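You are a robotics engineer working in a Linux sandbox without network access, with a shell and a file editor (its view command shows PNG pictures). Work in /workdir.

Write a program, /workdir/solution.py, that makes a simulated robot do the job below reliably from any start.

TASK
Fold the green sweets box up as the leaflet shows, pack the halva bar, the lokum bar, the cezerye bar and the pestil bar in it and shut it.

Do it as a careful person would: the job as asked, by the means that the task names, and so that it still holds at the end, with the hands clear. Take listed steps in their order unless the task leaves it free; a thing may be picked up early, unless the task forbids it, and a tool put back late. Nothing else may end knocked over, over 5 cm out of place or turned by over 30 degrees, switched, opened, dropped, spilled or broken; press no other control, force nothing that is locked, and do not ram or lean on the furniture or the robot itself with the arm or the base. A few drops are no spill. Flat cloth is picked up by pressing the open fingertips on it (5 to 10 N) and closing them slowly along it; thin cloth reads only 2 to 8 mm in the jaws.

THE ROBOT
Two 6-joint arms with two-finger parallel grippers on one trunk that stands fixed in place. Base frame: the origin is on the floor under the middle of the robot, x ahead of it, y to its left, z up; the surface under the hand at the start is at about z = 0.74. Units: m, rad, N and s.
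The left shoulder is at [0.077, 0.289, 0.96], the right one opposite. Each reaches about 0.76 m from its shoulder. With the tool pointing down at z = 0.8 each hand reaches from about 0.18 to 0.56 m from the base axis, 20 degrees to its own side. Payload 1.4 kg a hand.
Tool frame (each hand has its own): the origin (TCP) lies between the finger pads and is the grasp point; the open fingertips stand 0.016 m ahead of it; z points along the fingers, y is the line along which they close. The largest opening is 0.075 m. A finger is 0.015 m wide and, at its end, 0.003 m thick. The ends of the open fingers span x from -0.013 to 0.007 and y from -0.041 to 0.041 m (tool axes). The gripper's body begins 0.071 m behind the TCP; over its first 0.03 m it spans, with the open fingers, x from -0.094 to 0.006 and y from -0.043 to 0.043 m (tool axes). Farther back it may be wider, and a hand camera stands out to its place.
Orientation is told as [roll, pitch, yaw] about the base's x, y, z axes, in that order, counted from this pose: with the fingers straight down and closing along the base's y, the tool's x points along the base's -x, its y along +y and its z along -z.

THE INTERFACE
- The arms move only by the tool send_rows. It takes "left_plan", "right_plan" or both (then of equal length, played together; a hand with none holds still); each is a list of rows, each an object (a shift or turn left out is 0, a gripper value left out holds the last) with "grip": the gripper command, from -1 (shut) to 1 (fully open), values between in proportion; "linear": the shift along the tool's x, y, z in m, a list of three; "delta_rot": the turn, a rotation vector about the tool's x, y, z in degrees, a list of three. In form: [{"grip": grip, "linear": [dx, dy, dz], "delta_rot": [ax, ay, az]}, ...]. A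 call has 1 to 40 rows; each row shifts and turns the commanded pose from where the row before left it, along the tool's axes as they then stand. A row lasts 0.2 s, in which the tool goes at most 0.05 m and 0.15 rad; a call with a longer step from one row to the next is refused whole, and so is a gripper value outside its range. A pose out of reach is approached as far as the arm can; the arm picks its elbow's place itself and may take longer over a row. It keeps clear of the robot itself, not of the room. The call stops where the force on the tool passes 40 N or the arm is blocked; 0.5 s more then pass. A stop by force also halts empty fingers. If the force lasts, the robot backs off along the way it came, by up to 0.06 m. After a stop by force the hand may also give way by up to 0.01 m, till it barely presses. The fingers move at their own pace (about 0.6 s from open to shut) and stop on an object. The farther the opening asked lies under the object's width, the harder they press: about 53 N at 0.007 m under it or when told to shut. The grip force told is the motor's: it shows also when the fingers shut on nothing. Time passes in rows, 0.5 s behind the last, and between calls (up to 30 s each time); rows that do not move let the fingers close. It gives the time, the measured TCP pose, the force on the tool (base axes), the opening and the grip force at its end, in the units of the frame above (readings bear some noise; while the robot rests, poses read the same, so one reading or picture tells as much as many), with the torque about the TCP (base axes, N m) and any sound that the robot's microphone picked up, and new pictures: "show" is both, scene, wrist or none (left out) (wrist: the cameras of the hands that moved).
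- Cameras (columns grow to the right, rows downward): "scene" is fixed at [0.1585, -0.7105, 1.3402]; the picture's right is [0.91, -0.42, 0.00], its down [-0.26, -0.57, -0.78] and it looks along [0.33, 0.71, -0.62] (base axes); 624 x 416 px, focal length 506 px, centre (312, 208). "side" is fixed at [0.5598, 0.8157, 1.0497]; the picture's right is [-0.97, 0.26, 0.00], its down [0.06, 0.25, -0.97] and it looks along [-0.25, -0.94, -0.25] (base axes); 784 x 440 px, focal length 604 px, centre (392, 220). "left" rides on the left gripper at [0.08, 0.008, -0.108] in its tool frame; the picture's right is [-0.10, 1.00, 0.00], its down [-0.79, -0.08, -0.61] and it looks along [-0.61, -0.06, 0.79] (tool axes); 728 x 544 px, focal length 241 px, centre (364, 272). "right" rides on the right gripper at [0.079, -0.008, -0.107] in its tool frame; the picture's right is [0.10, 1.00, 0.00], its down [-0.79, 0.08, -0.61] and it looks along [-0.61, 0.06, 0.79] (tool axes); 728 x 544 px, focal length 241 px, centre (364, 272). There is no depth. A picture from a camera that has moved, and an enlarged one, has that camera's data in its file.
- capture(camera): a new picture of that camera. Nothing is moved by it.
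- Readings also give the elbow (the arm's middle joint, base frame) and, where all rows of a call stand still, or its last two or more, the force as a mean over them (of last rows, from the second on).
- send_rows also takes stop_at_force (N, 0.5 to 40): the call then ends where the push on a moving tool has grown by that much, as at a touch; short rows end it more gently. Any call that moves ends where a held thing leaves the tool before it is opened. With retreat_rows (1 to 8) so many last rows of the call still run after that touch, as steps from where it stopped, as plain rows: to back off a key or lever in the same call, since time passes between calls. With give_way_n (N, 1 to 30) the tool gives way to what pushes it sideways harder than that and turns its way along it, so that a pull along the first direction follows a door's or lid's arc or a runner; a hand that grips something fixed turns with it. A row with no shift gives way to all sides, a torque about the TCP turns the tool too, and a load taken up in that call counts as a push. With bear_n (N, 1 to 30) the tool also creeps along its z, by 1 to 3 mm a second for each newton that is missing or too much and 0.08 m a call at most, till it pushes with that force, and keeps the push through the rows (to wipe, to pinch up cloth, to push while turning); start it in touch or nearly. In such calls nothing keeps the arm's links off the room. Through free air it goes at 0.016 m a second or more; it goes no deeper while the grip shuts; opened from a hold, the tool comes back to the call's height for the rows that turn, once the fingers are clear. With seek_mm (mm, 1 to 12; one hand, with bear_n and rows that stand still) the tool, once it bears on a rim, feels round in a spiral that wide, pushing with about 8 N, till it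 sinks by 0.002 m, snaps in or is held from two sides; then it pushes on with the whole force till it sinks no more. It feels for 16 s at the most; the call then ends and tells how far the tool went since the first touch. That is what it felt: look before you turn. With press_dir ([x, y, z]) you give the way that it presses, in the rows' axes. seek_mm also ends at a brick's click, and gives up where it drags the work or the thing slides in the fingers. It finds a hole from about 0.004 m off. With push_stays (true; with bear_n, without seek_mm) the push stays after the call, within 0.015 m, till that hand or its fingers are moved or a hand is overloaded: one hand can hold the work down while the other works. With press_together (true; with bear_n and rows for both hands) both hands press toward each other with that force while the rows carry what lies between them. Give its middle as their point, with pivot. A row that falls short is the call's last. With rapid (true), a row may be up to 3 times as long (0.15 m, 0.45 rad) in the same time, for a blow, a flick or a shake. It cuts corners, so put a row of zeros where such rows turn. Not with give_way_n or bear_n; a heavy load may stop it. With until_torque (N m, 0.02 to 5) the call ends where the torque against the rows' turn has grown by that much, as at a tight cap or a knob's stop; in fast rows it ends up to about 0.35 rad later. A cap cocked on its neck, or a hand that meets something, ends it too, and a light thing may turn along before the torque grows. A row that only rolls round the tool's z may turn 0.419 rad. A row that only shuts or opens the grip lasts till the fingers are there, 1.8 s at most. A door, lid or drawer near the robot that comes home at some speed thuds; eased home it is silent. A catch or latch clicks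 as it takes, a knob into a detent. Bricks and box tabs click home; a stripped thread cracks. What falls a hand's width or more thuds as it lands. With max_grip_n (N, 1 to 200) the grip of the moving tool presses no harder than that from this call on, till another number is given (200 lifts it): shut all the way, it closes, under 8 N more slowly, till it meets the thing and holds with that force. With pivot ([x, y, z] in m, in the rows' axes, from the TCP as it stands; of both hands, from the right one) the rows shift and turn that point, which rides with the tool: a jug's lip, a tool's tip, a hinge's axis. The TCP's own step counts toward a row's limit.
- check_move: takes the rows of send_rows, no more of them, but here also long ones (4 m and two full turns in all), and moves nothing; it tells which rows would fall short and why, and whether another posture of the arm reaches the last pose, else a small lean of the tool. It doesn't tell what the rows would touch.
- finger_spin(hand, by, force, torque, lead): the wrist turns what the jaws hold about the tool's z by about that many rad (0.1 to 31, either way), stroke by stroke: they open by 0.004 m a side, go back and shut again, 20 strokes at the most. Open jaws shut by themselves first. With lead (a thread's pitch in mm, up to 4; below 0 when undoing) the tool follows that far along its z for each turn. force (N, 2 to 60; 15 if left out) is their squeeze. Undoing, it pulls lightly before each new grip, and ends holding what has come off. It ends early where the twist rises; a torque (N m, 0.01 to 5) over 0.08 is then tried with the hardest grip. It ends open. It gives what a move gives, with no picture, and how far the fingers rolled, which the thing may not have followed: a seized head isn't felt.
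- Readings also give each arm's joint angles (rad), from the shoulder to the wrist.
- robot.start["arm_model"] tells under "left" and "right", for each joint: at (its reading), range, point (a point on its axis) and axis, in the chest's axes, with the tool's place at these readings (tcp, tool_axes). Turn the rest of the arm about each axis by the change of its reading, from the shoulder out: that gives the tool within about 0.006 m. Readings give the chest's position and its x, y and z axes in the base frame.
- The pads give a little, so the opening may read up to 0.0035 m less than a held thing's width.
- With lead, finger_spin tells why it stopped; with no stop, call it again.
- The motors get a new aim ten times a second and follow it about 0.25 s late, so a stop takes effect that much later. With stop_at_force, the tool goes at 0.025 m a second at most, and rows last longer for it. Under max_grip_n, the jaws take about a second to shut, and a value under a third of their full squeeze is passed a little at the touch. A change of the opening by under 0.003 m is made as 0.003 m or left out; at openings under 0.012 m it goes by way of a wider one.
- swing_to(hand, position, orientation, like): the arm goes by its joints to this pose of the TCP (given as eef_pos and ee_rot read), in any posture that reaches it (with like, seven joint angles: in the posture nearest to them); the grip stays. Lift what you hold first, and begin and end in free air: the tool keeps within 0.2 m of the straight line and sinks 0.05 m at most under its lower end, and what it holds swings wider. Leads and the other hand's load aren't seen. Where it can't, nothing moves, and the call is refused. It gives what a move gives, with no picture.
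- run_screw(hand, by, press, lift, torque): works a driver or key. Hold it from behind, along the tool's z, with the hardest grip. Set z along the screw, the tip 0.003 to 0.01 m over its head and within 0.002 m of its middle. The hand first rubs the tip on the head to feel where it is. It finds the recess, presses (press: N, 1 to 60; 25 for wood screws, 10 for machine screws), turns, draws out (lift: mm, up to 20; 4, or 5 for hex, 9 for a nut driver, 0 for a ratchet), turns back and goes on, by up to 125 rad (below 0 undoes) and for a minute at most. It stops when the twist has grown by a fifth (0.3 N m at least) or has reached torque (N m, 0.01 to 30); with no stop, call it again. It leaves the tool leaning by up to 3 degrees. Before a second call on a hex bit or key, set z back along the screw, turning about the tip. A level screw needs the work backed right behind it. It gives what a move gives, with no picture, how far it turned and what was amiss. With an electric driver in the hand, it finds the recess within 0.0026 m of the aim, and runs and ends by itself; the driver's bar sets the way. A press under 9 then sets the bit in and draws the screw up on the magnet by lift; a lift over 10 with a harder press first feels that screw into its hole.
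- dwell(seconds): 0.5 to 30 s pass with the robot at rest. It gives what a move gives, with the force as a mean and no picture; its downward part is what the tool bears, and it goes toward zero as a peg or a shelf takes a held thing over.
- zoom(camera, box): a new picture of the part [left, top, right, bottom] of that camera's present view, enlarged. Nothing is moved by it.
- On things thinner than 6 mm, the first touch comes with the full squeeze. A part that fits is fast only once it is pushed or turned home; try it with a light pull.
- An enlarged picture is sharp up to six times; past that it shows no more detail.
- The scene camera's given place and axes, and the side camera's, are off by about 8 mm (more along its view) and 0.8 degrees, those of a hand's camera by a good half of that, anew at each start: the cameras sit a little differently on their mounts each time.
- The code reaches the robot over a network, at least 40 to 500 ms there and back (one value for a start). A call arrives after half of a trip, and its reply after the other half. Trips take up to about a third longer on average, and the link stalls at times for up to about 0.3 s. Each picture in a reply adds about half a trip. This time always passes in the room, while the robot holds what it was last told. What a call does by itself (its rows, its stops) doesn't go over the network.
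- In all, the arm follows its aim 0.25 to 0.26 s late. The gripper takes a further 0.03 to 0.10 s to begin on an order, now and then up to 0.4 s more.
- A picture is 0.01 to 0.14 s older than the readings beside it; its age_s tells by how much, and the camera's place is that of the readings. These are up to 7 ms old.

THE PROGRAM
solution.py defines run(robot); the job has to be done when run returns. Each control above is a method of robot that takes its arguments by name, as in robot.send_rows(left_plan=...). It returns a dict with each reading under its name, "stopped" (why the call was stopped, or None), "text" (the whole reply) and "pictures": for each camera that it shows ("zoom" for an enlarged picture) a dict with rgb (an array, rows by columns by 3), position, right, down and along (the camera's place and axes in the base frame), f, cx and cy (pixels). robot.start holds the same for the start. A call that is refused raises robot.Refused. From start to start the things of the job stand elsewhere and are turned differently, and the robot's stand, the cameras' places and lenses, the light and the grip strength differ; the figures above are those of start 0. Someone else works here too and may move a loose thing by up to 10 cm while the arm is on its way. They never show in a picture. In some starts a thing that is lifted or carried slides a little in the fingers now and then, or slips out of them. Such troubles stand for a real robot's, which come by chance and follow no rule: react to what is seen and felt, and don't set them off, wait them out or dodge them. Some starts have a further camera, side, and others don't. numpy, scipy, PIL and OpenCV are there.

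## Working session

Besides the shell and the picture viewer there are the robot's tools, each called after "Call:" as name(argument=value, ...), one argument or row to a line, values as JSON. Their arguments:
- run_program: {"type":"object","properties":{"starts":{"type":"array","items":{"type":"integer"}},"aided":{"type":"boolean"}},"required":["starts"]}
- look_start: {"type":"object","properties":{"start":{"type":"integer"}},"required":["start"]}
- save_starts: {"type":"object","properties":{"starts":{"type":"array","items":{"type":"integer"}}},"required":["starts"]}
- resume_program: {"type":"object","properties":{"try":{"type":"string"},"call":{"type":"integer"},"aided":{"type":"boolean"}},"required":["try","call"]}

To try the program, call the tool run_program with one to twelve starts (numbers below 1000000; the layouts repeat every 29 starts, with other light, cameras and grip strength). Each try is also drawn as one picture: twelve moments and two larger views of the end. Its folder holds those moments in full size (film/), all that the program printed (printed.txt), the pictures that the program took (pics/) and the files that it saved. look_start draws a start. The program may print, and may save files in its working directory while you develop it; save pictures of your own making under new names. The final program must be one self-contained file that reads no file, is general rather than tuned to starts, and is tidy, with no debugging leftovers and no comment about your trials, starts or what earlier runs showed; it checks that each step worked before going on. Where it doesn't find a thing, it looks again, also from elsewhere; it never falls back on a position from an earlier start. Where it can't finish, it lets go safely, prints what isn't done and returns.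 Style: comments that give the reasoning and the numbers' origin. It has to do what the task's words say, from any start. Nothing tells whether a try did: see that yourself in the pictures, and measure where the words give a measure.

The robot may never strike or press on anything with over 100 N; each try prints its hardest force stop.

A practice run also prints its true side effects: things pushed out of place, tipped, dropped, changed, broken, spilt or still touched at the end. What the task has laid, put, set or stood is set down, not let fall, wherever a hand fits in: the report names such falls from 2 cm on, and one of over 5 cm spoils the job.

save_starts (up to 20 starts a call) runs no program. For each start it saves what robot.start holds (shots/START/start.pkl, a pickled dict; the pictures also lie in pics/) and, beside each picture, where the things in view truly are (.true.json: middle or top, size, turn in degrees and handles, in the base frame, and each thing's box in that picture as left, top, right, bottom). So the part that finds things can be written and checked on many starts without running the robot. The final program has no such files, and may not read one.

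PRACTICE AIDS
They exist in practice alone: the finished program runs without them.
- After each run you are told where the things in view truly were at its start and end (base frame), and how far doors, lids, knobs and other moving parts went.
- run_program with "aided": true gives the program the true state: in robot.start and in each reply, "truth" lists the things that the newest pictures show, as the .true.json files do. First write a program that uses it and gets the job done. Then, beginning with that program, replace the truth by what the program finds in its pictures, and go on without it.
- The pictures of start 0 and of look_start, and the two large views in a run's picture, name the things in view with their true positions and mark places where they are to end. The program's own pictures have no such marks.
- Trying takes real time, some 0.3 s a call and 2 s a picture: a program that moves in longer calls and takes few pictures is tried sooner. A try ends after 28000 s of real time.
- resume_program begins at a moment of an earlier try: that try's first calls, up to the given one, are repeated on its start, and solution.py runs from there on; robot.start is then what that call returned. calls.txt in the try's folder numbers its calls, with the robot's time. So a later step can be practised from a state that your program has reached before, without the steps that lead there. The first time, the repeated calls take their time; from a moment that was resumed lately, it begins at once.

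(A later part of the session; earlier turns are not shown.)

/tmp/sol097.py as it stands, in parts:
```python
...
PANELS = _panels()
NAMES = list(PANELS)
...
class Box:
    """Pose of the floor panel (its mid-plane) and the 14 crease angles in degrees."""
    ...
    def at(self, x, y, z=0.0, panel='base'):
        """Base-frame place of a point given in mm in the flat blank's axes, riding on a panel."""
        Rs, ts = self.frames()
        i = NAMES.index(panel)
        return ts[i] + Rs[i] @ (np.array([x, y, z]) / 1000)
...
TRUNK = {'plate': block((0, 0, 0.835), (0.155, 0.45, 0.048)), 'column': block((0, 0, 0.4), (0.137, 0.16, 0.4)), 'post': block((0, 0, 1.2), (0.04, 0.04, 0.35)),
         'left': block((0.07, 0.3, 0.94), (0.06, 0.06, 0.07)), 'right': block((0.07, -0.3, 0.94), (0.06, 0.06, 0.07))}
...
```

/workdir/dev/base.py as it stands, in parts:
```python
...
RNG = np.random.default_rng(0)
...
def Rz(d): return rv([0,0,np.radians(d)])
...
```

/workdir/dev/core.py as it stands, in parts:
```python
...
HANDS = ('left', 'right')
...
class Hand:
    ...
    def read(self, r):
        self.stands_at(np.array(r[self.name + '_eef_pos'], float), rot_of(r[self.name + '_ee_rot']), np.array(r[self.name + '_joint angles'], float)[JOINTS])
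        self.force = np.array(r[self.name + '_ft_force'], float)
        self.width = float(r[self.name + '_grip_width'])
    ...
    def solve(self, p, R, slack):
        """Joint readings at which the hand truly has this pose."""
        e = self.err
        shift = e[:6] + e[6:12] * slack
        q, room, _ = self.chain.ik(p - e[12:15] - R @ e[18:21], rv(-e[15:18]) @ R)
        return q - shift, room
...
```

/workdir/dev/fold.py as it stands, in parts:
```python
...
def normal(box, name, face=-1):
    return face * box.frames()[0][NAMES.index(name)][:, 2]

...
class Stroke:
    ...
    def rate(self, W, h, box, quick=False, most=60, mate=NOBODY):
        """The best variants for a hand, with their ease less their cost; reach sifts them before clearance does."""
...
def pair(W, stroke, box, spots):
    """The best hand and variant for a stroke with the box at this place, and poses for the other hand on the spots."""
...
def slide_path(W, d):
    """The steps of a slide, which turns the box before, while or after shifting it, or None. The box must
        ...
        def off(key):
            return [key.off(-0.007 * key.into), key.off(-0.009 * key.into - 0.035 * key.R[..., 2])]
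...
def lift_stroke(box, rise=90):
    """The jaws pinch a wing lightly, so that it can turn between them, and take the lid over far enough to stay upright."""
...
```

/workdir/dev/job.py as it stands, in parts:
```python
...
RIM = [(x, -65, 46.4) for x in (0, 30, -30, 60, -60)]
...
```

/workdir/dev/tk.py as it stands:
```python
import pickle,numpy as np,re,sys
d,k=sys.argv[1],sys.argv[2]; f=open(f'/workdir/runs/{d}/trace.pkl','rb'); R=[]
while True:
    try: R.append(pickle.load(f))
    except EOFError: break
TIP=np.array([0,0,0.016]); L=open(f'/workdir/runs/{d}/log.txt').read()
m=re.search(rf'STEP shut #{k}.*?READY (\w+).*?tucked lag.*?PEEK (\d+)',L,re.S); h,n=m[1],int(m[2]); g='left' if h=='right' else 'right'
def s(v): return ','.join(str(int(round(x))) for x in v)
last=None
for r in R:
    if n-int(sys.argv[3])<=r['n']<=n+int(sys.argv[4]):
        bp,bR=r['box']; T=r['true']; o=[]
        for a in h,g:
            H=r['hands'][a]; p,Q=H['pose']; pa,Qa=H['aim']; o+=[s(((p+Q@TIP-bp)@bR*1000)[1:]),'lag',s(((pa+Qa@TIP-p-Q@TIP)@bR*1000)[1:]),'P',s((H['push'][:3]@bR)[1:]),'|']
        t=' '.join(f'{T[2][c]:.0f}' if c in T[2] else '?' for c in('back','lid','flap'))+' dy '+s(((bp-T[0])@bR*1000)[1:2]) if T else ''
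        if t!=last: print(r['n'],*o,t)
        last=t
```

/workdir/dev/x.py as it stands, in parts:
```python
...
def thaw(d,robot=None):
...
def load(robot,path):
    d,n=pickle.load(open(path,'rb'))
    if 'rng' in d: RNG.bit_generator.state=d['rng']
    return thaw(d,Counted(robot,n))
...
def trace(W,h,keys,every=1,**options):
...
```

```bash
cd /workdir; for s in 94 61 87 96 97 101 104; do echo == $s; awk '/STEP shut/{p=1} p' runs/100_start$s/log.txt | grep -E 'STEP|PEEK|now|MISS|caught|TROUBLE|SOUND' | sed -e 's/front [0-9]* top [0-9]* inner [0-9]* //' -e 's/side+.*back/back/' | cut -c1-170; done; python3 dev/tk.py 100_start94 1 20 45
```

```text
== 94
STEP shut #1 call 1333 t 2084 real 3488 cpu 405
  now [381.0, -194.0] -14 back 94 lid 49 flap 69 side+ 89 fear+ 90 bear+ 92 wing+ 84 side- 89 fear- 90 bear- 90 wing- 92
MISS 3.1
  PEEK 1380 back 91 lid 72 flap 128 wing+ 90 wing- 91 0
  now [380.0, -199.0] -14 back 88 lid 92 flap 90 side+ 89 fear+ 90 bear+ 92 wing+ 81 side- 89 fear- 90 bear- 90 wing- 92
  PEEK 1398 back 90 lid 89 flap 91 side+ 90 wing+ 90 side- 89 wing- 91 0
  now [381.0, -199.0] -14 back 84 lid 91 flap 88 side+ 89 fear+ 90 bear+ 92 wing+ 80 side- 89 fear- 90 bear- 90 wing- 92
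STEP end call 1409 t 2194 real 3706 cpu 431
  PEEK 1411 back 87 lid 87 flap 90 side+ 90 wing+ 90 side- 89 wing- 91 0
== 61
STEP shut #1 call 1153 t 1794 real 3007 cpu 374
  now [442.0, -6.0] 8 back 91 lid 57 flap 75 side+ 89 fear+ 90 bear+ 91 wing+ 88 side- 90 fear- 90 bear- 89 wing- 91
MISS 1.0
  PEEK 1207 back 91 lid 75 flap 73 wing- 90 0
  now [444.0, -8.0] 8 back 90 lid 85 flap 44 side+ 89 fear+ 90 bear+ 91 wing+ 88 side- 90 fear- 90 bear- 89 wing- 91
  PEEK 1227 back 91 lid 84 flap 42 side+ 89 wing+ 89 side- 90 wing- 90 0
TROUBLE the flap is outside
  now [444.0, -8.0] 8 back 53 lid 49 flap 60 side+ 89 fear+ 90 bear+ 90 wing+ 90 side- 90 fear- 90 bear- 88 wing- 91
STEP shut #2 call 1239 t 1908 real 3245 cpu 410
  now [444.0, -7.0] 8 back 90 lid 58 flap 63 side+ 90 fear+ 90 bear+ 88 wing+ 89 side- 90 fear- 90 bear- 89 wing- 91
MISS 1.1
  PEEK 1286 back 86 lid 82 flap 116 wing- 90 0
  now [444.0, -8.0] 8 back 86 lid 91 flap 88 side+ 89 fear+ 90 bear+ 88 wing+ 89 side- 90 fear- 90 bear- 89 wing- 91
  PEEK 1302 back 87 lid 94 flap 86 side+ 89 wing+ 88 side- 90 wing- 90 0
  now [444.0, -8.0] 8 back 86 lid 93 flap 91 side+ 89 fear+ 90 bear+ 88 wing+ 89 side- 90 fear- 90 bear- 89 wing- 91
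STEP end call 1313 t 2019 real 3450 cpu 438
  PEEK 1315 back 87 lid 94 flap 86 side+ 89 wing+ 88 side- 90 wing- 90 0
== 87
STEP shut #1 call 1144 t 1768 real 2817 cpu 310
  now [432.0, -47.0] -1 back 92 lid 56 flap 67 side+ 90 fear+ 90 bear+ 88 wing+ 90 side- 90 fear- 90 bear- 88 wing- 90
MISS 1.4
  PEEK 1196 back 89 lid 77 flap 122 wing+ 90 0
  now [432.0, -49.0] -1 back 87 lid 92 flap 89 side+ 89 fear+ 90 bear+ 87 wing+ 90 side- 90 fear- 90 bear- 88 wing- 91
  PEEK 1212 back 88 lid 92 flap 87 side+ 89 wing+ 90 side- 90 wing- 90 0
  now [432.0, -49.0] -1 back 87 lid 92 flap 89 side+ 89 fear+ 90 bear+ 85 wing+ 90 side- 90 fear- 90 bear- 88 wing- 91
STEP end call 1223 t 1866 real 3009 cpu 327
  PEEK 1225 back 87 lid 93 flap 86 side+ 89 wing+ 90 side- 90 wing- 90 0
== 96
STEP shut #1 call 1642 t 3000 real 4789 cpu 446
  now [317.0, -76.0] -150 back 48 lid 16 flap 74 side+ 90 fear+ 90 bear+ 90 wing+ 91 side- 89 fear- 90 bear- 92 wing- 84
  now [316.0, -76.0] -150 back 94 lid 53 flap 72 side+ 90 fear+ 90 bear+ 90 wing+ 90 side- 89 fear- 90 bear- 92 wing- 84
MISS 1.7
  PEEK 1723 back 89 lid 78 flap 116 side+ 89 wing+ 89 side- 90 wing- 90 0
  now [315.0, -75.0] -150 back 87 lid 94 flap 88 side+ 90 fear+ 90 bear+ 90 wing+ 90 side- 89 fear- 90 bear- 92 wing- 80
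  PEEK 1739 back 88 lid 95 flap 85 side+ 90 wing+ 89 side- 90 wing- 89 0
  now [315.0, -75.0] -150 back 87 lid 92 flap 89 side+ 90 fear+ 90 bear+ 90 wing+ 90 side- 90 fear- 90 bear- 93 wing- 78
STEP end call 1750 t 3186 real 5064 cpu 474
  PEEK 1752 back 87 lid 94 flap 86 side+ 90 wing+ 89 side- 90 wing- 89 0
== 97
STEP shut #1 call 1490 t 2385 real 3953 cpu 486
  now [355.0, -85.0] -11 back 93 lid 53 flap 78 side+ 90 fear+ 90 bear+ 94 wing+ 94 side- 90 fear- 90 bear- 88 wing- 90
MISS 0.7
  PEEK 1543 back 91 lid 75 flap 121 wing+ 95 wing- 90 0
  now [355.0, -86.0] -10 back 88 lid 94 flap 89 side+ 90 fear+ 90 bear+ 94 wing+ 94 side- 90 fear- 90 bear- 86 wing- 91
  PEEK 1559 back 89 lid 94 flap 86 side+ 90 wing+ 95 side- 90 wing- 90 0
  now [355.0, -86.0] -10 back 86 lid 93 flap 90 side+ 90 fear+ 90 bear+ 94 wing+ 94 side- 90 fear- 90 bear- 85 wing- 91
STEP end call 1570 t 2498 real 4153 cpu 508
  PEEK 1572 back 87 lid 94 flap 86 side+ 90 wing+ 94 side- 90 wing- 90 0
== 101
STEP shut #1 call 1046 t 1656 real 2723 cpu 258
  now [411.0, -57.0] 3 back 94 lid 53 flap 63 side+ 90 fear+ 90 bear+ 89 wing+ 95 side- 89 fear- 90 bear- 93 wing- 88
MISS 1.2
  PEEK 1101 back 86 lid 81 flap 109 wing- 90 0
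  now [411.0, -55.0] 3 back 88 lid 91 flap 89 side+ 90 fear+ 90 bear+ 88 wing+ 95 side- 89 fear- 90 bear- 92 wing- 89
  PEEK 1117 back 87 lid 93 flap 87 side+ 89 side- 89 wing- 90 0
  now [413.0, -56.0] 3 back 87 lid 93 flap 93 side+ 90 fear+ 90 bear+ 85 wing+ 95 side- 89 fear- 90 bear- 91 wing- 89
STEP end call 1128 t 1771 real 2934 cpu 275
  PEEK 1130 back 87 lid 93 flap 86 side+ 89 side- 89 wing- 90 0
== 104
STEP shut #1 call 1127 t 1850 real 2964 cpu 348
  now [428.0, -69.0] 1 back 97 lid 46 flap 70 side+ 90 fear+ 90 bear+ 91 wing+ 87 side- 90 fear- 90 bear- 94 wing- 91
MISS 6.1
  PEEK 1179 back 87 lid 77 flap 117 wing- 90 0
  now [428.0, -69.0] 0 back 86 lid 96 flap 86 side+ 90 fear+ 90 bear+ 91 wing+ 88 side- 90 fear- 90 bear- 95 wing- 91
  PEEK 1195 back 87 lid 91 flap 88 side+ 89 wing+ 89 side- 90 wing- 90 0
  now [428.0, -69.0] 0 back 86 lid 91 flap 86 side+ 90 fear+ 90 bear+ 91 wing+ 88 side- 90 fear- 90 bear- 96 wing- 91
STEP end call 1206 t 1956 real 3172 cpu 364
  PEEK 1208 back 87 lid 91 flap 88 side+ 89 wing+ 89 side- 90 wing- 90 0
1360 19,77 lag -2,-3 P 0,0 | -82,99 lag 0,-1 P 0,0 | 91 58 66 dy 7
1361 19,76 lag -2,-2 P 0,0 | -69,83 lag 1,1 P 0,0 | 91 58 83 dy 7
1363 19,76 lag -1,-2 P 0,0 | -61,77 lag 0,0 P 1,-1 | 90 59 99 dy 7
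1364 19,75 lag -1,-1 P -2,-1 | -61,76 lag -1,0 P 1,-1 | 90 60 100 dy 7
1365 18,75 lag -1,-1 P -2,-1 | -55,74 lag -2,1 P 2,-1 | 90 60 110 dy 7
1366 18,74 lag 0,0 P -3,-2 | -55,73 lag -2,1 P 2,-1 | 90 61 110 dy 7
1367 18,74 lag 0,0 P -3,-2 | -51,71 lag -2,1 P 3,0 | 90 61 119 dy 7
1368 17,74 lag 0,0 P -4,-2 | -50,71 lag -2,1 P 3,0 | 91 61 120 dy 7
1369 17,74 lag 0,0 P -4,-2 | -46,71 lag -2,0 P 3,0 | 90 61 128 dy 7
1371 16,75 lag 1,-1 P -4,-3 | -46,67 lag -3,-3 P 3,0 | 90 62 127 dy 7
1372 15,73 lag 0,-3 P -4,-3 | -46,66 lag -3,-2 P 3,0 | 91 62 128 dy 7
1373 14,71 lag 1,-1 P -4,-3 | -47,61 lag -3,-3 P 3,1 | 91 65 128 dy 7
1374 14,70 lag 1,-2 P -4,-3 | -47,59 lag -3,-2 P 3,1 | 91 66 128 dy 7
1375 13,68 lag 2,0 P -4,-3 | -48,55 lag -3,-3 P 3,1 | 91 68 128 dy 7
1376 12,67 lag 1,-1 P -4,-3 | -48,54 lag -2,-2 P 3,1 | 91 70 128 dy 7
1377 12,66 lag 1,0 P -4,-3 | -49,50 lag -2,-2 P 3,1 | 91 71 128 dy 7
1378 12,65 lag 1,-1 P -4,-4 | -49,50 lag -2,-2 P 3,1 | 91 72 128 dy 7
1384 12,64 lag 0,-3 P -1,-2 | -55,50 lag 1,0 P 2,0 | 91 73 118 dy 7
1385 12,63 lag 0,-2 P -1,-2 | -61,52 lag 2,0 P 0,0 | 90 74 106 dy 7
1386 11,60 lag 0,-2 P -2,-3 | -62,52 lag 3,-1 P 0,0 | 90 78 104 dy 7
1387 11,58 lag 0,0 P -2,-3 | -68,57 lag 2,-1 P 0,0 | 90 81 96 dy 7
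1388 10,53 lag 1,3 P -2,-3 | -69,57 lag 2,-1 P 0,0 | 90 88 92 dy 7
1399 14,52 lag 1,0 P 0,-1 | -106,83 lag 0,0 P 0,0 | 90 89 91 dy 2
1400 13,66 lag 2,-1 P 0,0 | -106,83 lag 0,0 P 0,0 | 87 87 90 dy 2
1408 467,185 lag -2,-12 P 0,0 | -107,84 lag 1,-1 P 0,0 | 87 87 90 dy 3
```

```bash
cd /workdir; cat /tmp/t.py | head -30; cat dev/off.py; awk '/STEP lift #1/{p=1} /STEP raise #1/{p=0} p' runs/100_start94/log.txt | cut -c1-200 | head -50
```

```text
import sys; sys.argv=['x']
exec(open('/workdir/dev/off.py').read())
exec(open('/workdir/dev/feas.py').read().split("if __name__")[0].split('\n',1)[1])
for d,n in (('097_start61',1534),('097_start63',None),('097_start70',None),('097_start59',None)):
    L=open(f'/workdir/runs/{d}/log.txt').read(); n=n or int(re.search(r'STEP shut #1 call (\d+)',L)[1])
    W=world(0,pickle.load(open(f'/workdir/runs/{d}/state_{n:04d}.pkl','rb'))[0]); W.box=W.box.with_({'back':55,'lid':50,'flap':17}); W.tries['shut']=1
    t=time.process_time()
    try: work(W); r='OK'
    except Trouble as e: r=str(e)
    print(d,r,round(time.process_time()-t),mm(W.stat['arm'],0),' '.join(W.out),flush=True)
import os,sys,pickle
os.makedirs('/tmp/off',exist_ok=True); _cwd=os.getcwd(); os.chdir('/tmp/off')
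exec(''.join(open('/workdir/dev/'+f).read() for f in('base.py','model.py','kin.py','core.py','plan.py','eye.py','see.py','fold.py','job.py','dbg.py','x.py')))
os.chdir(_cwd)
class Fake:
    def __init__(s,n): s.start=pickle.load(open(f'/workdir/shots/{n}/start.pkl','rb'))
def why(W,h,s,touching=(),mate=None):
    """binding constraints for one key"""
    hand=W.hands[h]; out={}
    depth=np.r_[TIP[2]-hand_balls(s.opening)[:,2],[1]*(3+ARM_BALLS)]; margin=np.clip(0.003+0.1*depth,0,0.012)
    for told in (0,1):
        p,R=hand.told(s.p[None],s.R[None],s.push[None]) if told else (s.p[None],s.R[None])
        q,room,j=hand.chain.ik(p,R); out['room%d'%told]=float(((room+0.02)/0.05 if told else (room-0.03)/0.2)[0]),int(np.argmin(np.minimum(q-hand.chain.lo,hand.chain.hi-q)))
        c,r=arm_balls(p,R,j,s.opening)
        g=np.where(depth>0.02+told,c[...,2]-r-TABLE-CARD,1)[0]/margin; out['table%d'%told]=g.min(),g.argmin()
        for name,b in (TRUNK if told else {**TRUNK,**W.things,**panel_blocks(s.box or W.box)}).items():
            counts=depth>0.045 if name in touching else depth<1 if name==h else True
            g=np.where(counts,block_gap(c,r,b)-(0.003 if told else -0.004*(name in TRUNK)),1)[0]/margin; out[name+str(told)]=g.min(),g.argmin()
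    return ' '.join(f'{k}:{v[0]:.2f}#{v[1]}' for k,v in sorted(out.items(),key=lambda kv:kv[1][0])[:2])
def diag(W,st,n=3):
    keys=st.keys(W.box,np.arange(len(st.cost)))
    for h in HANDS:
        sc=np.array([ease(W,h,s.p,s.R,s.opening,s.box,NOBODY,st.touching,-9,s.push) for s in keys[::2]+keys[-1:]])
        for i in np.argsort(st.cost-sc.min(0))[:n]:
            j=sc[:,i].argmin(); s=(st.steps(W.box,i)[::2]+st.steps(W.box,i)[-1:])[j]
            print(h,i,round(sc[j,i],2),'cost',round(st.cost[i],2),'key',2*j,'z',s.R[:,2].round(2),'x',s.R[:,0].round(2),why(W,h,s,st.touching))

import json,glob
def shot_truth(n): return sum([json.load(open(f))['things'] for f in glob.glob(f'/workdir/shots/{n}/pics/000_*.true.json')],[])

def offline(W,verbose=True):
    """perfect tracking, no pictures; reports how near the commanded poses come"""
    g=globals(); W.stat=dict(calls=0,rows=0,looks=0,arm=9,trunk=9)
    def play(commands,opening=None,rest=2,**options):
        n=0
        for h,w in (opening or {}).items(): W.hands[h].opening=W.hands[h].width=np.atleast_1d(w)[-1]
        for h in opening or {}:
            if options.get('max_grip_n')==16 and W.hands[h].width==0: W.hands[h].width=0.06
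        for h,c in commands.items():
            H=W.hands[h]; n=max(n,len(H.rows(c))); H.q=H.aim.copy()
            P,Q=H.chain.fk(np.array(c)); a,r=arm_balls(P,Q,H.chain.ik(P,Q)[2],H.opening); m=shape_of(W,other(h))
            gap=ball_gap(a,r,m[1],m[2]); tr=min(block_gap(a,r,b).min() for k,b in TRUNK.items() if k!=h)
            if hasattr(W,'out') and (gap.min()<0.002 or tr<0.0): W.out.append(f'NEAR({h[0]},{mm(gap.min(),0)},{mm(tr,0)})')
            if verbose and (gap.min()<0.006 or tr<0.002): print('   NEAR',h,'row',gap.argmin(),'of',len(gap),mm(gap.min()),'trunk',mm(tr))
            W.stat['arm']=min(W.stat['arm'],gap.min()); W.stat['trunk']=min(W.stat['trunk'],tr)
        W.stat['calls']+=1; W.stat['rows']+=n+rest
        W.last={h+'_grip_force':0 for h in HANDS}; W.last['t']=0
        return True
    W.play=play; W.true=None
    def look(W,cams,*a,**k): W.stat['looks']+=len(cams)
    g['look']=look; g['truth_now']=g['save']=lambda *a,**k:None; g['note']=print if verbose else lambda *a:None
    Hand.learn=lambda s,b:None
    return W
STEP lift #1 call 1181 t 1788 real 2928 cpu 296
READY None None -9
TROUBLE out of reach
  SEARCH same 0.58 0.58
look 1184 lrss 868/1491 off [6.0, 2.0, 2.0] 0 
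  now [354.0, -206.0] 23 front 89 top 90 inner 89 flap 68 side+ 90 fear+ 90 bear+ 92 wing+ 93 side- 90 fear- 90 bear- 90 wing- 90
STEP lift #2 call 1187 t 1806 real 2963 cpu 306
READY None None -9
TROUBLE out of reach
  SEARCH same 0.59 0.59
look 1190 lrss 899/1523 off [6.0, 2.0, 2.0] 0 
  now [354.0, -206.0] 23 front 90 top 90 inner 89 flap 68 side+ 90 fear+ 90 bear+ 93 wing+ 93 side- 90 fear- 90 bear- 91 wing- 90
STEP lift #3 call 1193 t 1819 real 2993 cpu 316
READY None None -9
TROUBLE out of reach
  SEARCH same 0.58 0.58
look 1196 lrss 884/1524 off [6.0, 2.0, 2.0] 0 
  now [354.0, -206.0] 23 front 90 top 90 inner 89 flap 68 side+ 90 fear+ 90 bear+ 93 wing+ 93 side- 90 fear- 90 bear- 91 wing- 90
STEP lift #4 call 1199 t 1833 real 3025 cpu 327
SLIDE -9 [  0.013   0.027 -14.925]
READY right 118 1.15
look 1202 r 126/159 off [7.0, 2.0, 2.0] 0 
  SEARCH same 0.6 0.6
look 1214 lrss 864/1436 off [8.0, 2.0, 2.0] 1 top 90/86 inner 89/93
  now [367.0, -183.0] 9 front 90 top 90 inner 89 flap 67 side+ 90 fear+ 90 bear+ 93 wing+ 92 side- 90 fear- 90 bear- 91 wing- 87
READY right 45 0.09
TROUBLE no way for the holding hand
  SEARCH same 0.6 0.6
look 1222 lrss 937/1564 off [8.0, 2.0, 2.0] 1 top 90/86 inner 89/93 bear+ 95/91
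  now [367.0, -183.0] 9 front 90 top 90 inner 89 flap 67 side+ 91 fear+ 90 bear+ 95 wing+ 92 side- 89 fear- 90 bear- 91 wing- 87
STEP lift #5 call 1225 t 1892 real 3131 cpu 354
READY right 40 0.05
TROUBLE no way for the holding hand
  SEARCH same 0.62 0.63
look 1229 lrss 984/1575 off [8.0, 2.0, 2.0] 1 top 90/86 inner 89/93 bear+ 95/91
  now [367.0, -183.0] 9 front 90 top 90 inner 89 flap 68 side+ 90 fear+ 90 bear+ 95 wing+ 92 side- 89 fear- 90 bear- 92 wing- 87
STEP lift #6 call 1232 t 1914 real 3167 cpu 367
SLIDE -0.38 [  0.015  -0.01  -24.472]
READY right 63 1.2
look 1235 r 113/139 off [7.0, 2.0, 2.0] 1 top 91/86 inner 89/93 wing- 87/91
  SEARCH same 0.61 0.61
look 1251 lrss 956/1573 off [7.0, 2.0, 2.0] 0 top 90/86 inner 89/93 wing- 88/91
  now [381.0, -191.0] -14 front 90 top 90 inner 89 flap 67 side+ 89 fear+ 90 bear+ 92 wing+ 91 side- 88 fear- 90 bear- 90 wing- 88
READY right 91 0.37
RESYNC left [-17.5, 1.1, -13.5]
look 1259 l 85/96 off [7.0, 1.0, 2.0] 0 top 90/86 inner 89/93
  SEARCH same 0.69 0.69
look 1262 r 81/118 off [7.0, 2.0, 2.0] 0 top 90/86 inner 89/93
  SCAN ('wing+',) [91.] [84.] 15 12
  SCAN ('wing+',) [91.] [84.] 15 23
```

```bash
cd /workdir; awk '/STEP lift #1/{p=1} p' runs/100_start106/log.txt | grep -v '^look' | awk '!(/out of reach/ && n++%12)' | cut -c1-180 | head -70
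```

```text
STEP lift #1 call 1146 t 2070 real 3157 cpu 350
SLIDE -9 [ -0.006  -0.002 -13.657]
READY right 63 1.21
  SEARCH same 0.62 0.62
  now [428.0, -148.0] -12 front 90 top 90 inner 89 flap 59 side+ 90 fear+ 90 bear+ 97 wing+ 96 side- 89 fear- 90 bear- 90 wing- 87
SLIDE 0.19 [-0.025  0.005 -0.082]
READY right 63 1.21
  SEARCH same 0.64 0.64
  now [403.0, -145.0] -13 front 90 top 90 inner 89 flap 59 side+ 90 fear+ 90 bear+ 97 wing+ 95 side- 89 fear- 90 bear- 90 wing- 87
SLIDE 0.22 [-0.001 -0.004 -8.687]
READY right 63 1.21
  SEARCH same 0.65 0.66
  now [406.0, -148.0] -20 front 90 top 90 inner 89 flap 59 side+ 90 fear+ 90 bear+ 96 wing+ 95 side- 89 fear- 90 bear- 89 wing- 87
READY left 167 0.42
  SEARCH same 0.51 0.51
out of reach left [ 0.347 -0.04   0.868] -0.03
  SCAN ('wing-',) [86.] [78.] 12 40
  SCAN ('wing-',) [86.] [75.] 15 54
  SEARCH same 0.67 0.67
  now [416.0, -155.0] -25 front 90 top 90 inner 89 back 36 lid 3 flap 60 side+ 90 fear+ 90 bear+ 97 wing+ 96 side- 89 fear- 90 bear- 91 wing- 75
STEP raise #1 call 1233 t 2262 real 3487 cpu 429
READY left 41 0.91
  SEARCH same 0.61 0.61
  now [416.0, -155.0] -25 front 90 top 90 inner 89 back 52 lid 15 flap 61 side+ 90 fear+ 90 bear+ 98 wing+ 96 side- 90 fear- 90 bear- 91 wing- 75
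STEP shut #1 call 1269 t 2331 real 3620 cpu 442
READY left 169 0.91
TUCK 1.01 180
  SCAN ('back', 'lid') [87. 55.] [96. 36.] 121 269
  now [412.0, -179.0] -28 front 90 top 90 inner 89 back 93 lid 40 flap 62 side+ 90 fear+ 90 bear+ 98 wing+ 96 side- 90 fear- 90 bear- 91 wing- 76
MISS 2.2
  caught [-0.1 -0.8 -4.9]
  tucked lag [-1.0, 5.0, -19.0] [ -1.2  -5.1 -12.9]
  PEEK 1336 front 89 top 90 inner 90 back 91 lid 43 flap 70 wing+ 96 wing- 75 0
  SCAN ('back', 'lid') [97. 80.] [96. 36.] 158 596
  SEARCH moved 0.67 0.67
  now [407.0, -201.0] -27 front 90 top 90 inner 89 back 94 lid 39 flap 70 side+ 90 fear+ 90 bear+ 99 wing+ 96 side- 89 fear- 90 bear- 91 wing- 76
  PEEK 1352 front 89 top 89 inner 90 back 91 lid 43 flap 69 wing+ 96 wing- 75 0
  SCAN ('bear-',) [90.] [78.] 9 6
  SCAN ('back', 'lid') [65. 60.] [76. 36.] 151 250
  SCAN ('bear-',) [92.] [81.] 8 -6
  SEARCH same 0.61 0.57
  now [403.0, -216.0] -27 front 90 top 90 inner 89 back 78 lid 33 flap 62 side+ 90 fear+ 90 bear+ 99 wing+ 94 side- 89 fear- 90 bear- 91 wing- 75
STEP shut #2 call 1361 t 2474 real 3897 cpu 468
READY left 2099 1.01
TROUBLE no clear way
out of reach left [ 0.421 -0.151  0.949] -0.308
SHORT ["hed as far as the arm can: row 1 (row 1: the arm can't take that pose from this posture; short by 0.004 m and 0.017 rad)"]
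  SCAN ('back', 'lid') [77. 33.] [36. 36.] 193 484
  SCAN ('back', 'lid') [77. 33.] [36. 36.] 192 487
  SEARCH same 0.52 0.53
  now [404.0, -214.0] -27 front 89 top 90 inner 89 back 44 lid 30 flap 64 side+ 90 fear+ 90 bear+ 94 wing+ 95 side- 89 fear- 90 bear- 85 wing- 78
STEP shut #3 call 1375 t 2534 real 4036 cpu 512
READY left 2350 0.88
TROUBLE no clear way
out of reach left [ 0.415 -0.13   1.003] -0.294
out of reach left [ 0.403 -0.106  1.056] -0.296
  SCAN ('wing+',) [102.] [93.] 11 -10
  SCAN ('wing+',) [102.] [93.] 11 0
  SEARCH same 0.58 0.58
  now [404.0, -215.0] -27 front 89 top 91 inner 89 back 49 lid 22 flap 65 side+ 90 fear+ 90 bear+ 96 wing+ 102 side- 89 fear- 90 bear- 86 wing- 77
STEP shut #4 call 1391 t 2594 real 4124 cpu 553
READY left 376 0.64
TROUBLE no clear way
out of reach left [ 0.386 -0.082  1.113] -0.332
out of reach left [ 0.379 -0.061  1.167] -0.35
  SCAN ('flap',) [65.] [72.] 22 -7
  SEARCH same 0.61 0.62
  now [404.0, -215.0] -27 front 89 top 91 inner 89 back 52 lid 18 flap 65 side+ 90 fear+ 90 bear+ 93 wing+ 110 side- 89 fear- 90 bear- 86 wing- 76
STEP shut #5 call 1406 t 2658 real 4219 cpu 599
READY left 90 0.61
```

```bash
cd /workdir; cat dev/feas.py; cat > /tmp/a1.py <<'E'
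import sys; sys.argv=['x']
exec(open('/workdir/dev/off.py').read())
ims=[]
for d,n in (('100_start94',1181),('100_start106',1146)):
    W=thaw(pickle.load(open(f'/workdir/runs/{d}/state_{n:04d}.pkl','rb'))[0])
    im=np.full((700,700,3),255,np.uint8)
    def px(P): P=np.atleast_2d(P); return np.c_[350-P[:,1]*700,650-P[:,0]*700].astype(np.int32)
    cv2.polylines(im,[px(W.table[:,0])],True,(200,0,0),1)
    for nme,b in {**W.things,**TRUNK}.items():
        c=np.array([b[0]+b[1]@(b[2]*s) for s in itertools.product((-1,1),repeat=3)])
        cv2.polylines(im,[cv2.convexHull(px(c))],True,(0,0,0),1)
    for nm in NAMES: cv2.polylines(im,[px(np.array([W.box.at(*1000*p,0,nm) for p in PANELS[nm]['outline']]))],True,(0,150,0),1)
    for dd in RNG.normal(0,1,(600,3))*[0.06,0.1,40]:
        ok=slide_path(W,dd) is not None
        p=px(W.box.pos+[dd[0],dd[1],0])[0]
        if ok:
            cv2.circle(im,p.tolist(),2,(0,0,255),-1); cv2.line(im,p.tolist(),px(W.box.pos+[dd[0],dd[1],0]+0.02*(Rz(dd[2])@W.box.R)[:,1])[0].tolist(),(0,0,255),1)
    ims.append(im)
cv2.imwrite('/tmp/a1.png',np.hstack(ims))
E
OMP_NUM_THREADS=1 python3 /tmp/a1.py
```

```text
exec(open('/workdir/dev/off.py').read())
LAY=pickle.load(open('/workdir/dev/lay.pkl','rb'))
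def world(n,state=None):
    W=offline(thaw(state or LAY[n]),False); W.cur=''; g=globals(); bars={b:W.things[b] for b in BARS if b in W.things}; W.out=[]
    def look(W,cams,tries=({},)): W.box=W.box.with_(tries[0]); return []
    g['look']=look; g['snap']=lambda *a:[]
    g['find_bar']=lambda name,*a,**k:(bars[name],1.0)
    play=W.play
    def play2(commands,opening=None,rest=2,**o):
        r=play(commands,opening,rest,**o)
        for h in opening or {}:
            if o.get('max_grip_n')==6: W.hands[h].width=0.032
            elif W.hands[h].opening==0 and W.cur in BARS: W.hands[h].width=0.032
        if W.cur=='roll': W.clicks+=1
        return r
    W.play=play2
    def set_down2(W,h,above,down,away):
        x=down.R[:,0]; bars[W.cur]=block([*(down.p+down.R@GRASP)[:2],TABLE+BAR[2]],BAR,Rz(np.degrees(np.arctan2(x[1],x[0])))); SD(W,h,above,down,away)
    g['set_down']=set_down2
    def begun(W,name): W.cur=name; W.out.append('| '+name); W.states[name]=freeze2(W)
    W.states={}
    g['begun']=begun
    def note(*a):
        if a[0]=='READY': W.out.append(f'{a[1][0]}{a[3]}')
        elif a[0]=='SLIDE': W.out.append(f'S({a[2][0]*100:.0f},{a[2][1]*100:.0f},{a[2][2]:.0f})')
        elif a[0] in('TROUBLE','TUCK','out of reach'): W.out.append(' '.join(map(str,a[:2])))
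        elif a[0]=='PACK': W.out.append(f'x{a[2]},{a[4]},{a[5]},{a[6]}')
    g['note']=note
    return W
SD=set_down
def freeze2(W):
    s=W.__dict__.pop('states'); d=freeze(W); W.states=s; return d
if __name__=='__main__':
    for n in map(int,sys.argv[1:]):
        W=world(n); t=time.process_time()
        try: work(W); clear_hands(W); r='OK'
        except Trouble as e: r='FAIL '+str(e)
        print(n,r,f'cpu {time.process_time()-t:.0f}',W.stat['calls'],mm(W.stat['arm'],0),mm(W.stat['trunk'],0),mm(W.box.pos[:2],0),round(W.box.yaw),' '.join(W.out),flush=True)
        pickle.dump(W.states,open(f'/tmp/off/states{n}.pkl','wb'))
```

View /tmp/a1.png

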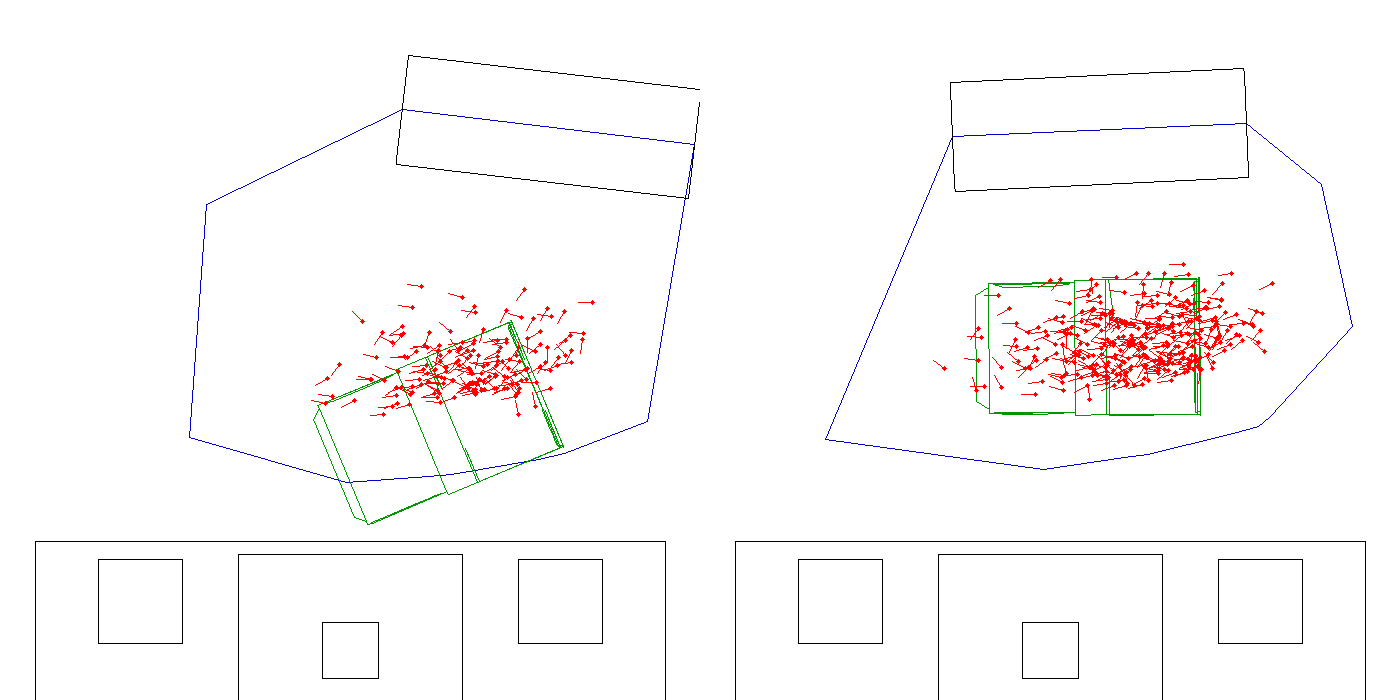

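```bash
cd /workdir; cat > /tmp/a2.py <<'E'
import sys; A=sys.argv[1:]; sys.argv=['x']
exec(open('/workdir/dev/off.py').read())
W=thaw(pickle.load(open(f'/workdir/runs/100_start106/state_1146.pkl','rb'))[0])
st=lift_stroke(W.box,78)
for yaw in map(int,A):
    print('yaw',yaw)
    for x in (0.46,0.42,0.38,0.34):
        o=[]
        for y in (0.05,0,-0.05,-0.1,-0.15,-0.2):
            b=Box((x,y,W.box.pos[2]),Rz(yaw),W.box.ang)
            q=max(max(st.rate(W,h,b,True),default=(-1,))[0] for h in HANDS)
            w,h,i,_=pair(W,st,b,RIM); o.append(f'{q:5.2f}/{max(w,-1):5.2f}{str(h)[0]}')
        print(x,' '.join(o),flush=True)
E
(OMP_NUM_THREADS=1 python3 /tmp/a2.py -40 -20 > /tmp/o1 &  OMP_NUM_THREADS=1 python3 /tmp/a2.py 0 20 > /tmp/o2; wait); cat /tmp/o1 /tmp/o2
```

```text
yaw -40
0.46  1.07/ 1.02l  1.06/ 1.02l  1.06/ 1.02l  1.07/ 0.96l  0.95/-1.00N  0.98/-1.00N
0.42  1.07/ 1.02l  1.06/ 1.02l  1.06/ 1.02l  1.07/ 0.99l  1.04/ 0.68l  1.10/-1.00N
0.38  1.06/ 1.02l  1.06/ 1.02l  1.07/ 1.03l  1.06/ 0.99l  1.09/ 0.95r  1.10/-1.00N
0.34  1.07/ 1.02l  1.06/ 0.98l  1.11/ 1.03l  1.09/ 1.00l  1.09/ 0.94l  1.18/ 0.94r
yaw -20
0.46  1.07/ 0.96l  1.11/ 0.99l  1.07/ 0.95l  1.03/ 0.50l  1.04/-1.00N  1.07/-1.00N
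0.42  1.07/ 0.98l  1.13/ 1.00l  1.09/ 0.98l  1.05/ 0.87l  1.05/ 0.19l  1.15/-1.00N
0.38  1.08/ 1.01l  1.14/ 1.01l  1.11/ 0.98l  1.11/ 0.78l  1.16/ 0.72l  1.15/ 0.40r
0.34  1.10/ 1.04l  1.14/ 1.03l  1.12/ 1.01l  1.08/ 0.92l  1.17/ 0.77l  1.16/ 0.44r
yaw 0
0.46  1.11/ 0.98l  1.03/ 0.87l  1.03/ 0.82l  1.05/-1.00N  1.10/-1.00N  1.09/-1.00N
0.42  1.12/ 1.00l  1.06/ 0.95l  1.07/ 0.08l  1.13/ 0.48l  1.11/-1.00N  1.10/ 0.20r
0.38  1.13/ 1.01l  1.11/ 0.82l  1.05/ 0.77l  1.14/ 0.82l  1.12/-1.00N  1.11/ 0.07r
0.34  1.09/ 0.99l  1.10/ 0.94l  1.12/ 0.82l  1.15/ 0.87l  1.14/ 0.10l  1.12/-1.00N
yaw 20
0.46  1.08/ 0.87l  1.03/-1.00N  1.08/ 0.19l  1.07/-1.00N  1.06/-1.00N  1.06/-1.00N
0.42  1.06/ 0.79l  1.06/ 0.80l  1.09/ 0.19l  1.08/-1.00N  1.07/-1.00N  1.06/-1.00N
0.38  1.01/ 0.87l  1.01/ 0.40l  1.01/ 0.19l  0.98/-1.00N  1.06/-1.00N  1.12/-1.00N
0.34  1.08/ 0.87l  1.04/ 0.87l  1.01/ 0.38l  1.03/-1.00N  1.12/-1.00N  1.12/-1.00N
```

```bash
cd /workdir; cat dev/tr2.py; python3 dev/tr2.py 100_start106 1196 1228 l back lid wing- | cut -c1-170; ls runs/100_start106/pics | sed -n '1p;$p'; ls runs/100_start106/pics | wc -l
```

```text
import sys,pickle,numpy as np
# tr2.py dir first last hand creases : both fingertips
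d,a,b,h,names=sys.argv[1:6]; f=open(f'/workdir/runs/{d}/trace.pkl','rb'); R=[]
while True:
    try: R.append(pickle.load(f))
    except EOFError: break
R=[r for r in R if int(a)<=r['n']<=int(b)]; h={'l':'left','r':'right'}[h]; TIP=np.array([0,0,0.016])
def s(v): return ','.join(str(int(round(x))) for x in v)
for i,r in enumerate(R):
    H=r['hands'][h]; p,Q=H['pose']; pa,Qa=H['aim']; bp,bR=r['box']; T=r['true']
    print(r['n'],*[s((p+Q@(TIP+[0,k*H['width']/2,0])-bp)@bR*1000) for k in(-1,1)],'lag',s((pa+Qa@TIP-p-Q@TIP)@bR*1000),'P',s(H['push'][:3]@bR),f"w{H['width']*1000:.0f} g{H.get('grip',0):.0f}",
      ('| '+' '.join(f'{T[2][k]:.0f}' if k in T[2] else '?' for k in names.split(','))+' off '+s(((bp-T[0])@bR*1000)[:2])) if T else '', 'z '+s(Q[:,2]@bR*10) if i==len(R)-1 else '')
1200 -241,365,176 -243,411,176 lag -6,-1,-6 P 0,0,0 w46 g0 | 0 off -4,1 
1201 -120,207,53 -74,208,53 lag -1,0,0 P 0,0,0 w46 g0 | 0 off -4,1 
1202 -120,207,53 -74,207,53 lag -1,0,0 P 0,0,0 w46 g0 | 0 off -4,1 
1203 -119,207,53 -73,207,53 lag -1,0,0 P 0,0,0 w46 g0 | ? off -4,1 
1205 -119,207,54 -73,207,53 lag -2,1,0 P 0,0,0 w46 g0 | ? off -4,1 
1206 -119,207,54 -73,207,53 lag -2,1,0 P 0,0,0 w46 g0 | ? off -4,1 
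1208 -121,200,45 -75,200,45 lag 0,-1,1 P 0,0,0 w46 g0 | ? off -4,1 
1209 -123,185,27 -77,185,27 lag 0,0,-1 P 0,0,0 w46 g0 | ? off -4,1 
1210 -122,181,21 -76,181,21 lag 0,-1,-1 P 0,0,0 w46 g0 | ? off -4,1 
1211 -115,181,19 -85,181,19 lag 0,-1,1 P 0,0,0 w29 g0 | ? off -4,1 
1212 -93,180,21 -91,180,21 lag 0,0,-1 P 0,0,0 w2 g52 | ? off -4,1 
1213 -95,178,26 -92,178,26 lag 1,-1,4 P 0,0,0 w3 g12 | ? off -4,2 
1214 -95,174,40 -92,174,40 lag 1,-3,6 P 0,0,0 w3 g11 | ? off -4,1 
1215 -94,169,56 -92,169,56 lag 1,-5,5 P 0,0,0 w3 g11 | ? off -4,1 
1216 -94,162,73 -91,162,72 lag 2,-7,3 P 0,0,0 w3 g12 | ? off -4,0 
1217 -94,153,85 -91,153,85 lag 1,-10,1 P 0,0,0 w3 g12 | ? off -4,-1 
1218 -94,140,96 -92,140,96 lag 2,-11,0 P 0,0,0 w3 g11 | ? off -4,-1 
1219 -95,119,105 -92,119,105 lag 3,-5,-3 P 0,0,0 w3 g10 | ? off -4,0 
1220 -96,97,109 -93,97,109 lag 3,0,-1 P 0,0,0 w3 g11 | ? off -4,2 
1221 -73,42,109 -66,42,110 lag -26,40,2 P 0,0,0 w7 g9 | ? off -13,5 
1222 -84,101,107 -80,101,107 lag -14,3,-1 P 0,0,0 w5 g4 | ? off -12,5 
1223 -84,119,99 -79,119,99 lag -14,7,-3 P 0,0,0 w5 g6 | ? off -12,5 
1224 -83,136,88 -78,136,89 lag -15,8,-6 P 0,0,0 w5 g6 | ? off -12,5 
1225 -120,144,77 -74,144,77 lag -4,5,1 P 0,0,0 w46 g1 | ? off -12,5 
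1226 -120,146,77 -74,147,78 lag -6,3,0 P 0,0,0 w46 g1 | ? off -12,5 
1227 -121,150,91 -75,150,91 lag -2,4,-1 P 0,0,0 w46 g0 | ? off -12,5 
1228 -123,156,111 -76,156,111 lag 0,2,-1 P 0,0,0 w46 g0 | ? off -12,5 z 0,-2,-10
000_left.json
994_side.png
568
```

```bash
cd /workdir; grep -E '^ *12(19|20|21|22)\b' runs/100_start106/calls.txt | cut -c1-900; cat > /tmp/a3.py <<'E'
import sys; sys.argv=['x']
exec(open('/workdir/dev/off.py').read())
W=thaw(pickle.load(open(f'/workdir/runs/100_start106/look_1229.pkl','rb'))[0])
f=open(f'/workdir/runs/100_start106/trace.pkl','rb'); H=W.hands['left']
print(H.chain.lo,H.chain.hi,H.err[:6].round(3))
while True:
    r=pickle.load(f)
    if 1217<r['n']<1225:
        for k in 'aim','pose':
            q,room=H.solve(*r['hands']['left'][k],0); print(r['n'],k,q.round(2),room.round(2),r['hands']['left']['force'])
    if r['n']>1225: break
E
python3 /tmp/a3.py
```

```text
1219 2245.0 s send_rows
1220 2246.6 s send_rows
1221 2248.7 s send_rows
1222 2250.8 s send_rowsTraceback (most recent call last):
  File "/tmp/a3.py", line 3, in <module>
    W=thaw(pickle.load(open(f'/workdir/runs/100_start106/look_1229.pkl','rb'))[0])
                       ~~~~^^^^^^^^^^^^^^^^^^^^^^^^^^^^^^^^^^^^^^^^^^^^^^^^^^
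FileNotFoundError: [Errno 2] No such file or directory: '/workdir/runs/100_start106/look_1229.pkl'
```

```bash
cd /workdir; ls runs/100_start106/ | grep -E 'look_12[23]'; sed -i 's/look_1229/state_1233/' /tmp/a3.py; python3 /tmp/a3.py
```

```text
look_1230.pkl
look_1236.pkl
[-2.58309 -1.53589  0.03491 -1.53589  0.03491 -2.05949] [3.01942 2.05949 3.05433 1.53589 3.10669 2.05949] [-0.015  0.014 -0.021  0.053 -0.017 -0.092]
1218 aim [ 0.87  0.72  1.35  1.01  1.56 -0.96] 0.47 [-4.  10.9 -2.2]
1218 pose [ 0.86  0.73  1.34  1.04  1.58 -0.96] 0.44 [-4.  10.9 -2.2]
1219 aim [ 0.94  0.82  1.16  1.16  1.66 -0.89] 0.32 [-5.1 11.8 -1.2]
1219 pose [ 0.94  0.82  1.15  1.18  1.67 -0.89] 0.3 [-5.1 11.8 -1.2]
1220 aim [ 1.    0.97  0.91  1.34  1.75 -0.82] 0.14 [-5.  12.2 -1.6]
1220 pose [ 1.    0.97  0.9   1.36  1.74 -0.82] 0.12 [-5.  12.2 -1.6]
1221 aim [ 1.05  1.23  0.43  1.64  1.83 -0.75] -0.18 [-2.8  2.8  3.2]
1221 pose [ 1.08  1.2   0.46  1.45  1.81 -0.73] -0.15 [-2.8  2.8  3.2]
1222 aim [ 0.97  0.9   1.03  1.26  1.71 -0.85] 0.23 [ 6.4 -9.2  0.5]
1222 pose [ 0.96  0.91  1.01  1.23  1.71 -0.87] 0.26 [ 6.4 -9.2  0.5]
1223 aim [ 0.88  0.74  1.32  1.03  1.57 -0.95] 0.45 [ 7.1 -7.5 -0.1]
1223 pose [ 0.88  0.73  1.31  0.99  1.57 -0.96] 0.5 [ 7.1 -7.5 -0.1]
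1224 aim [ 0.78  0.64  1.53  0.86  1.42 -1.05] 0.63 [ 7.6 -6.9 -0.6]
1224 pose [ 0.78  0.63  1.52  0.8   1.42 -1.06] 0.64 [ 7.6 -6.9 -0.6]
```

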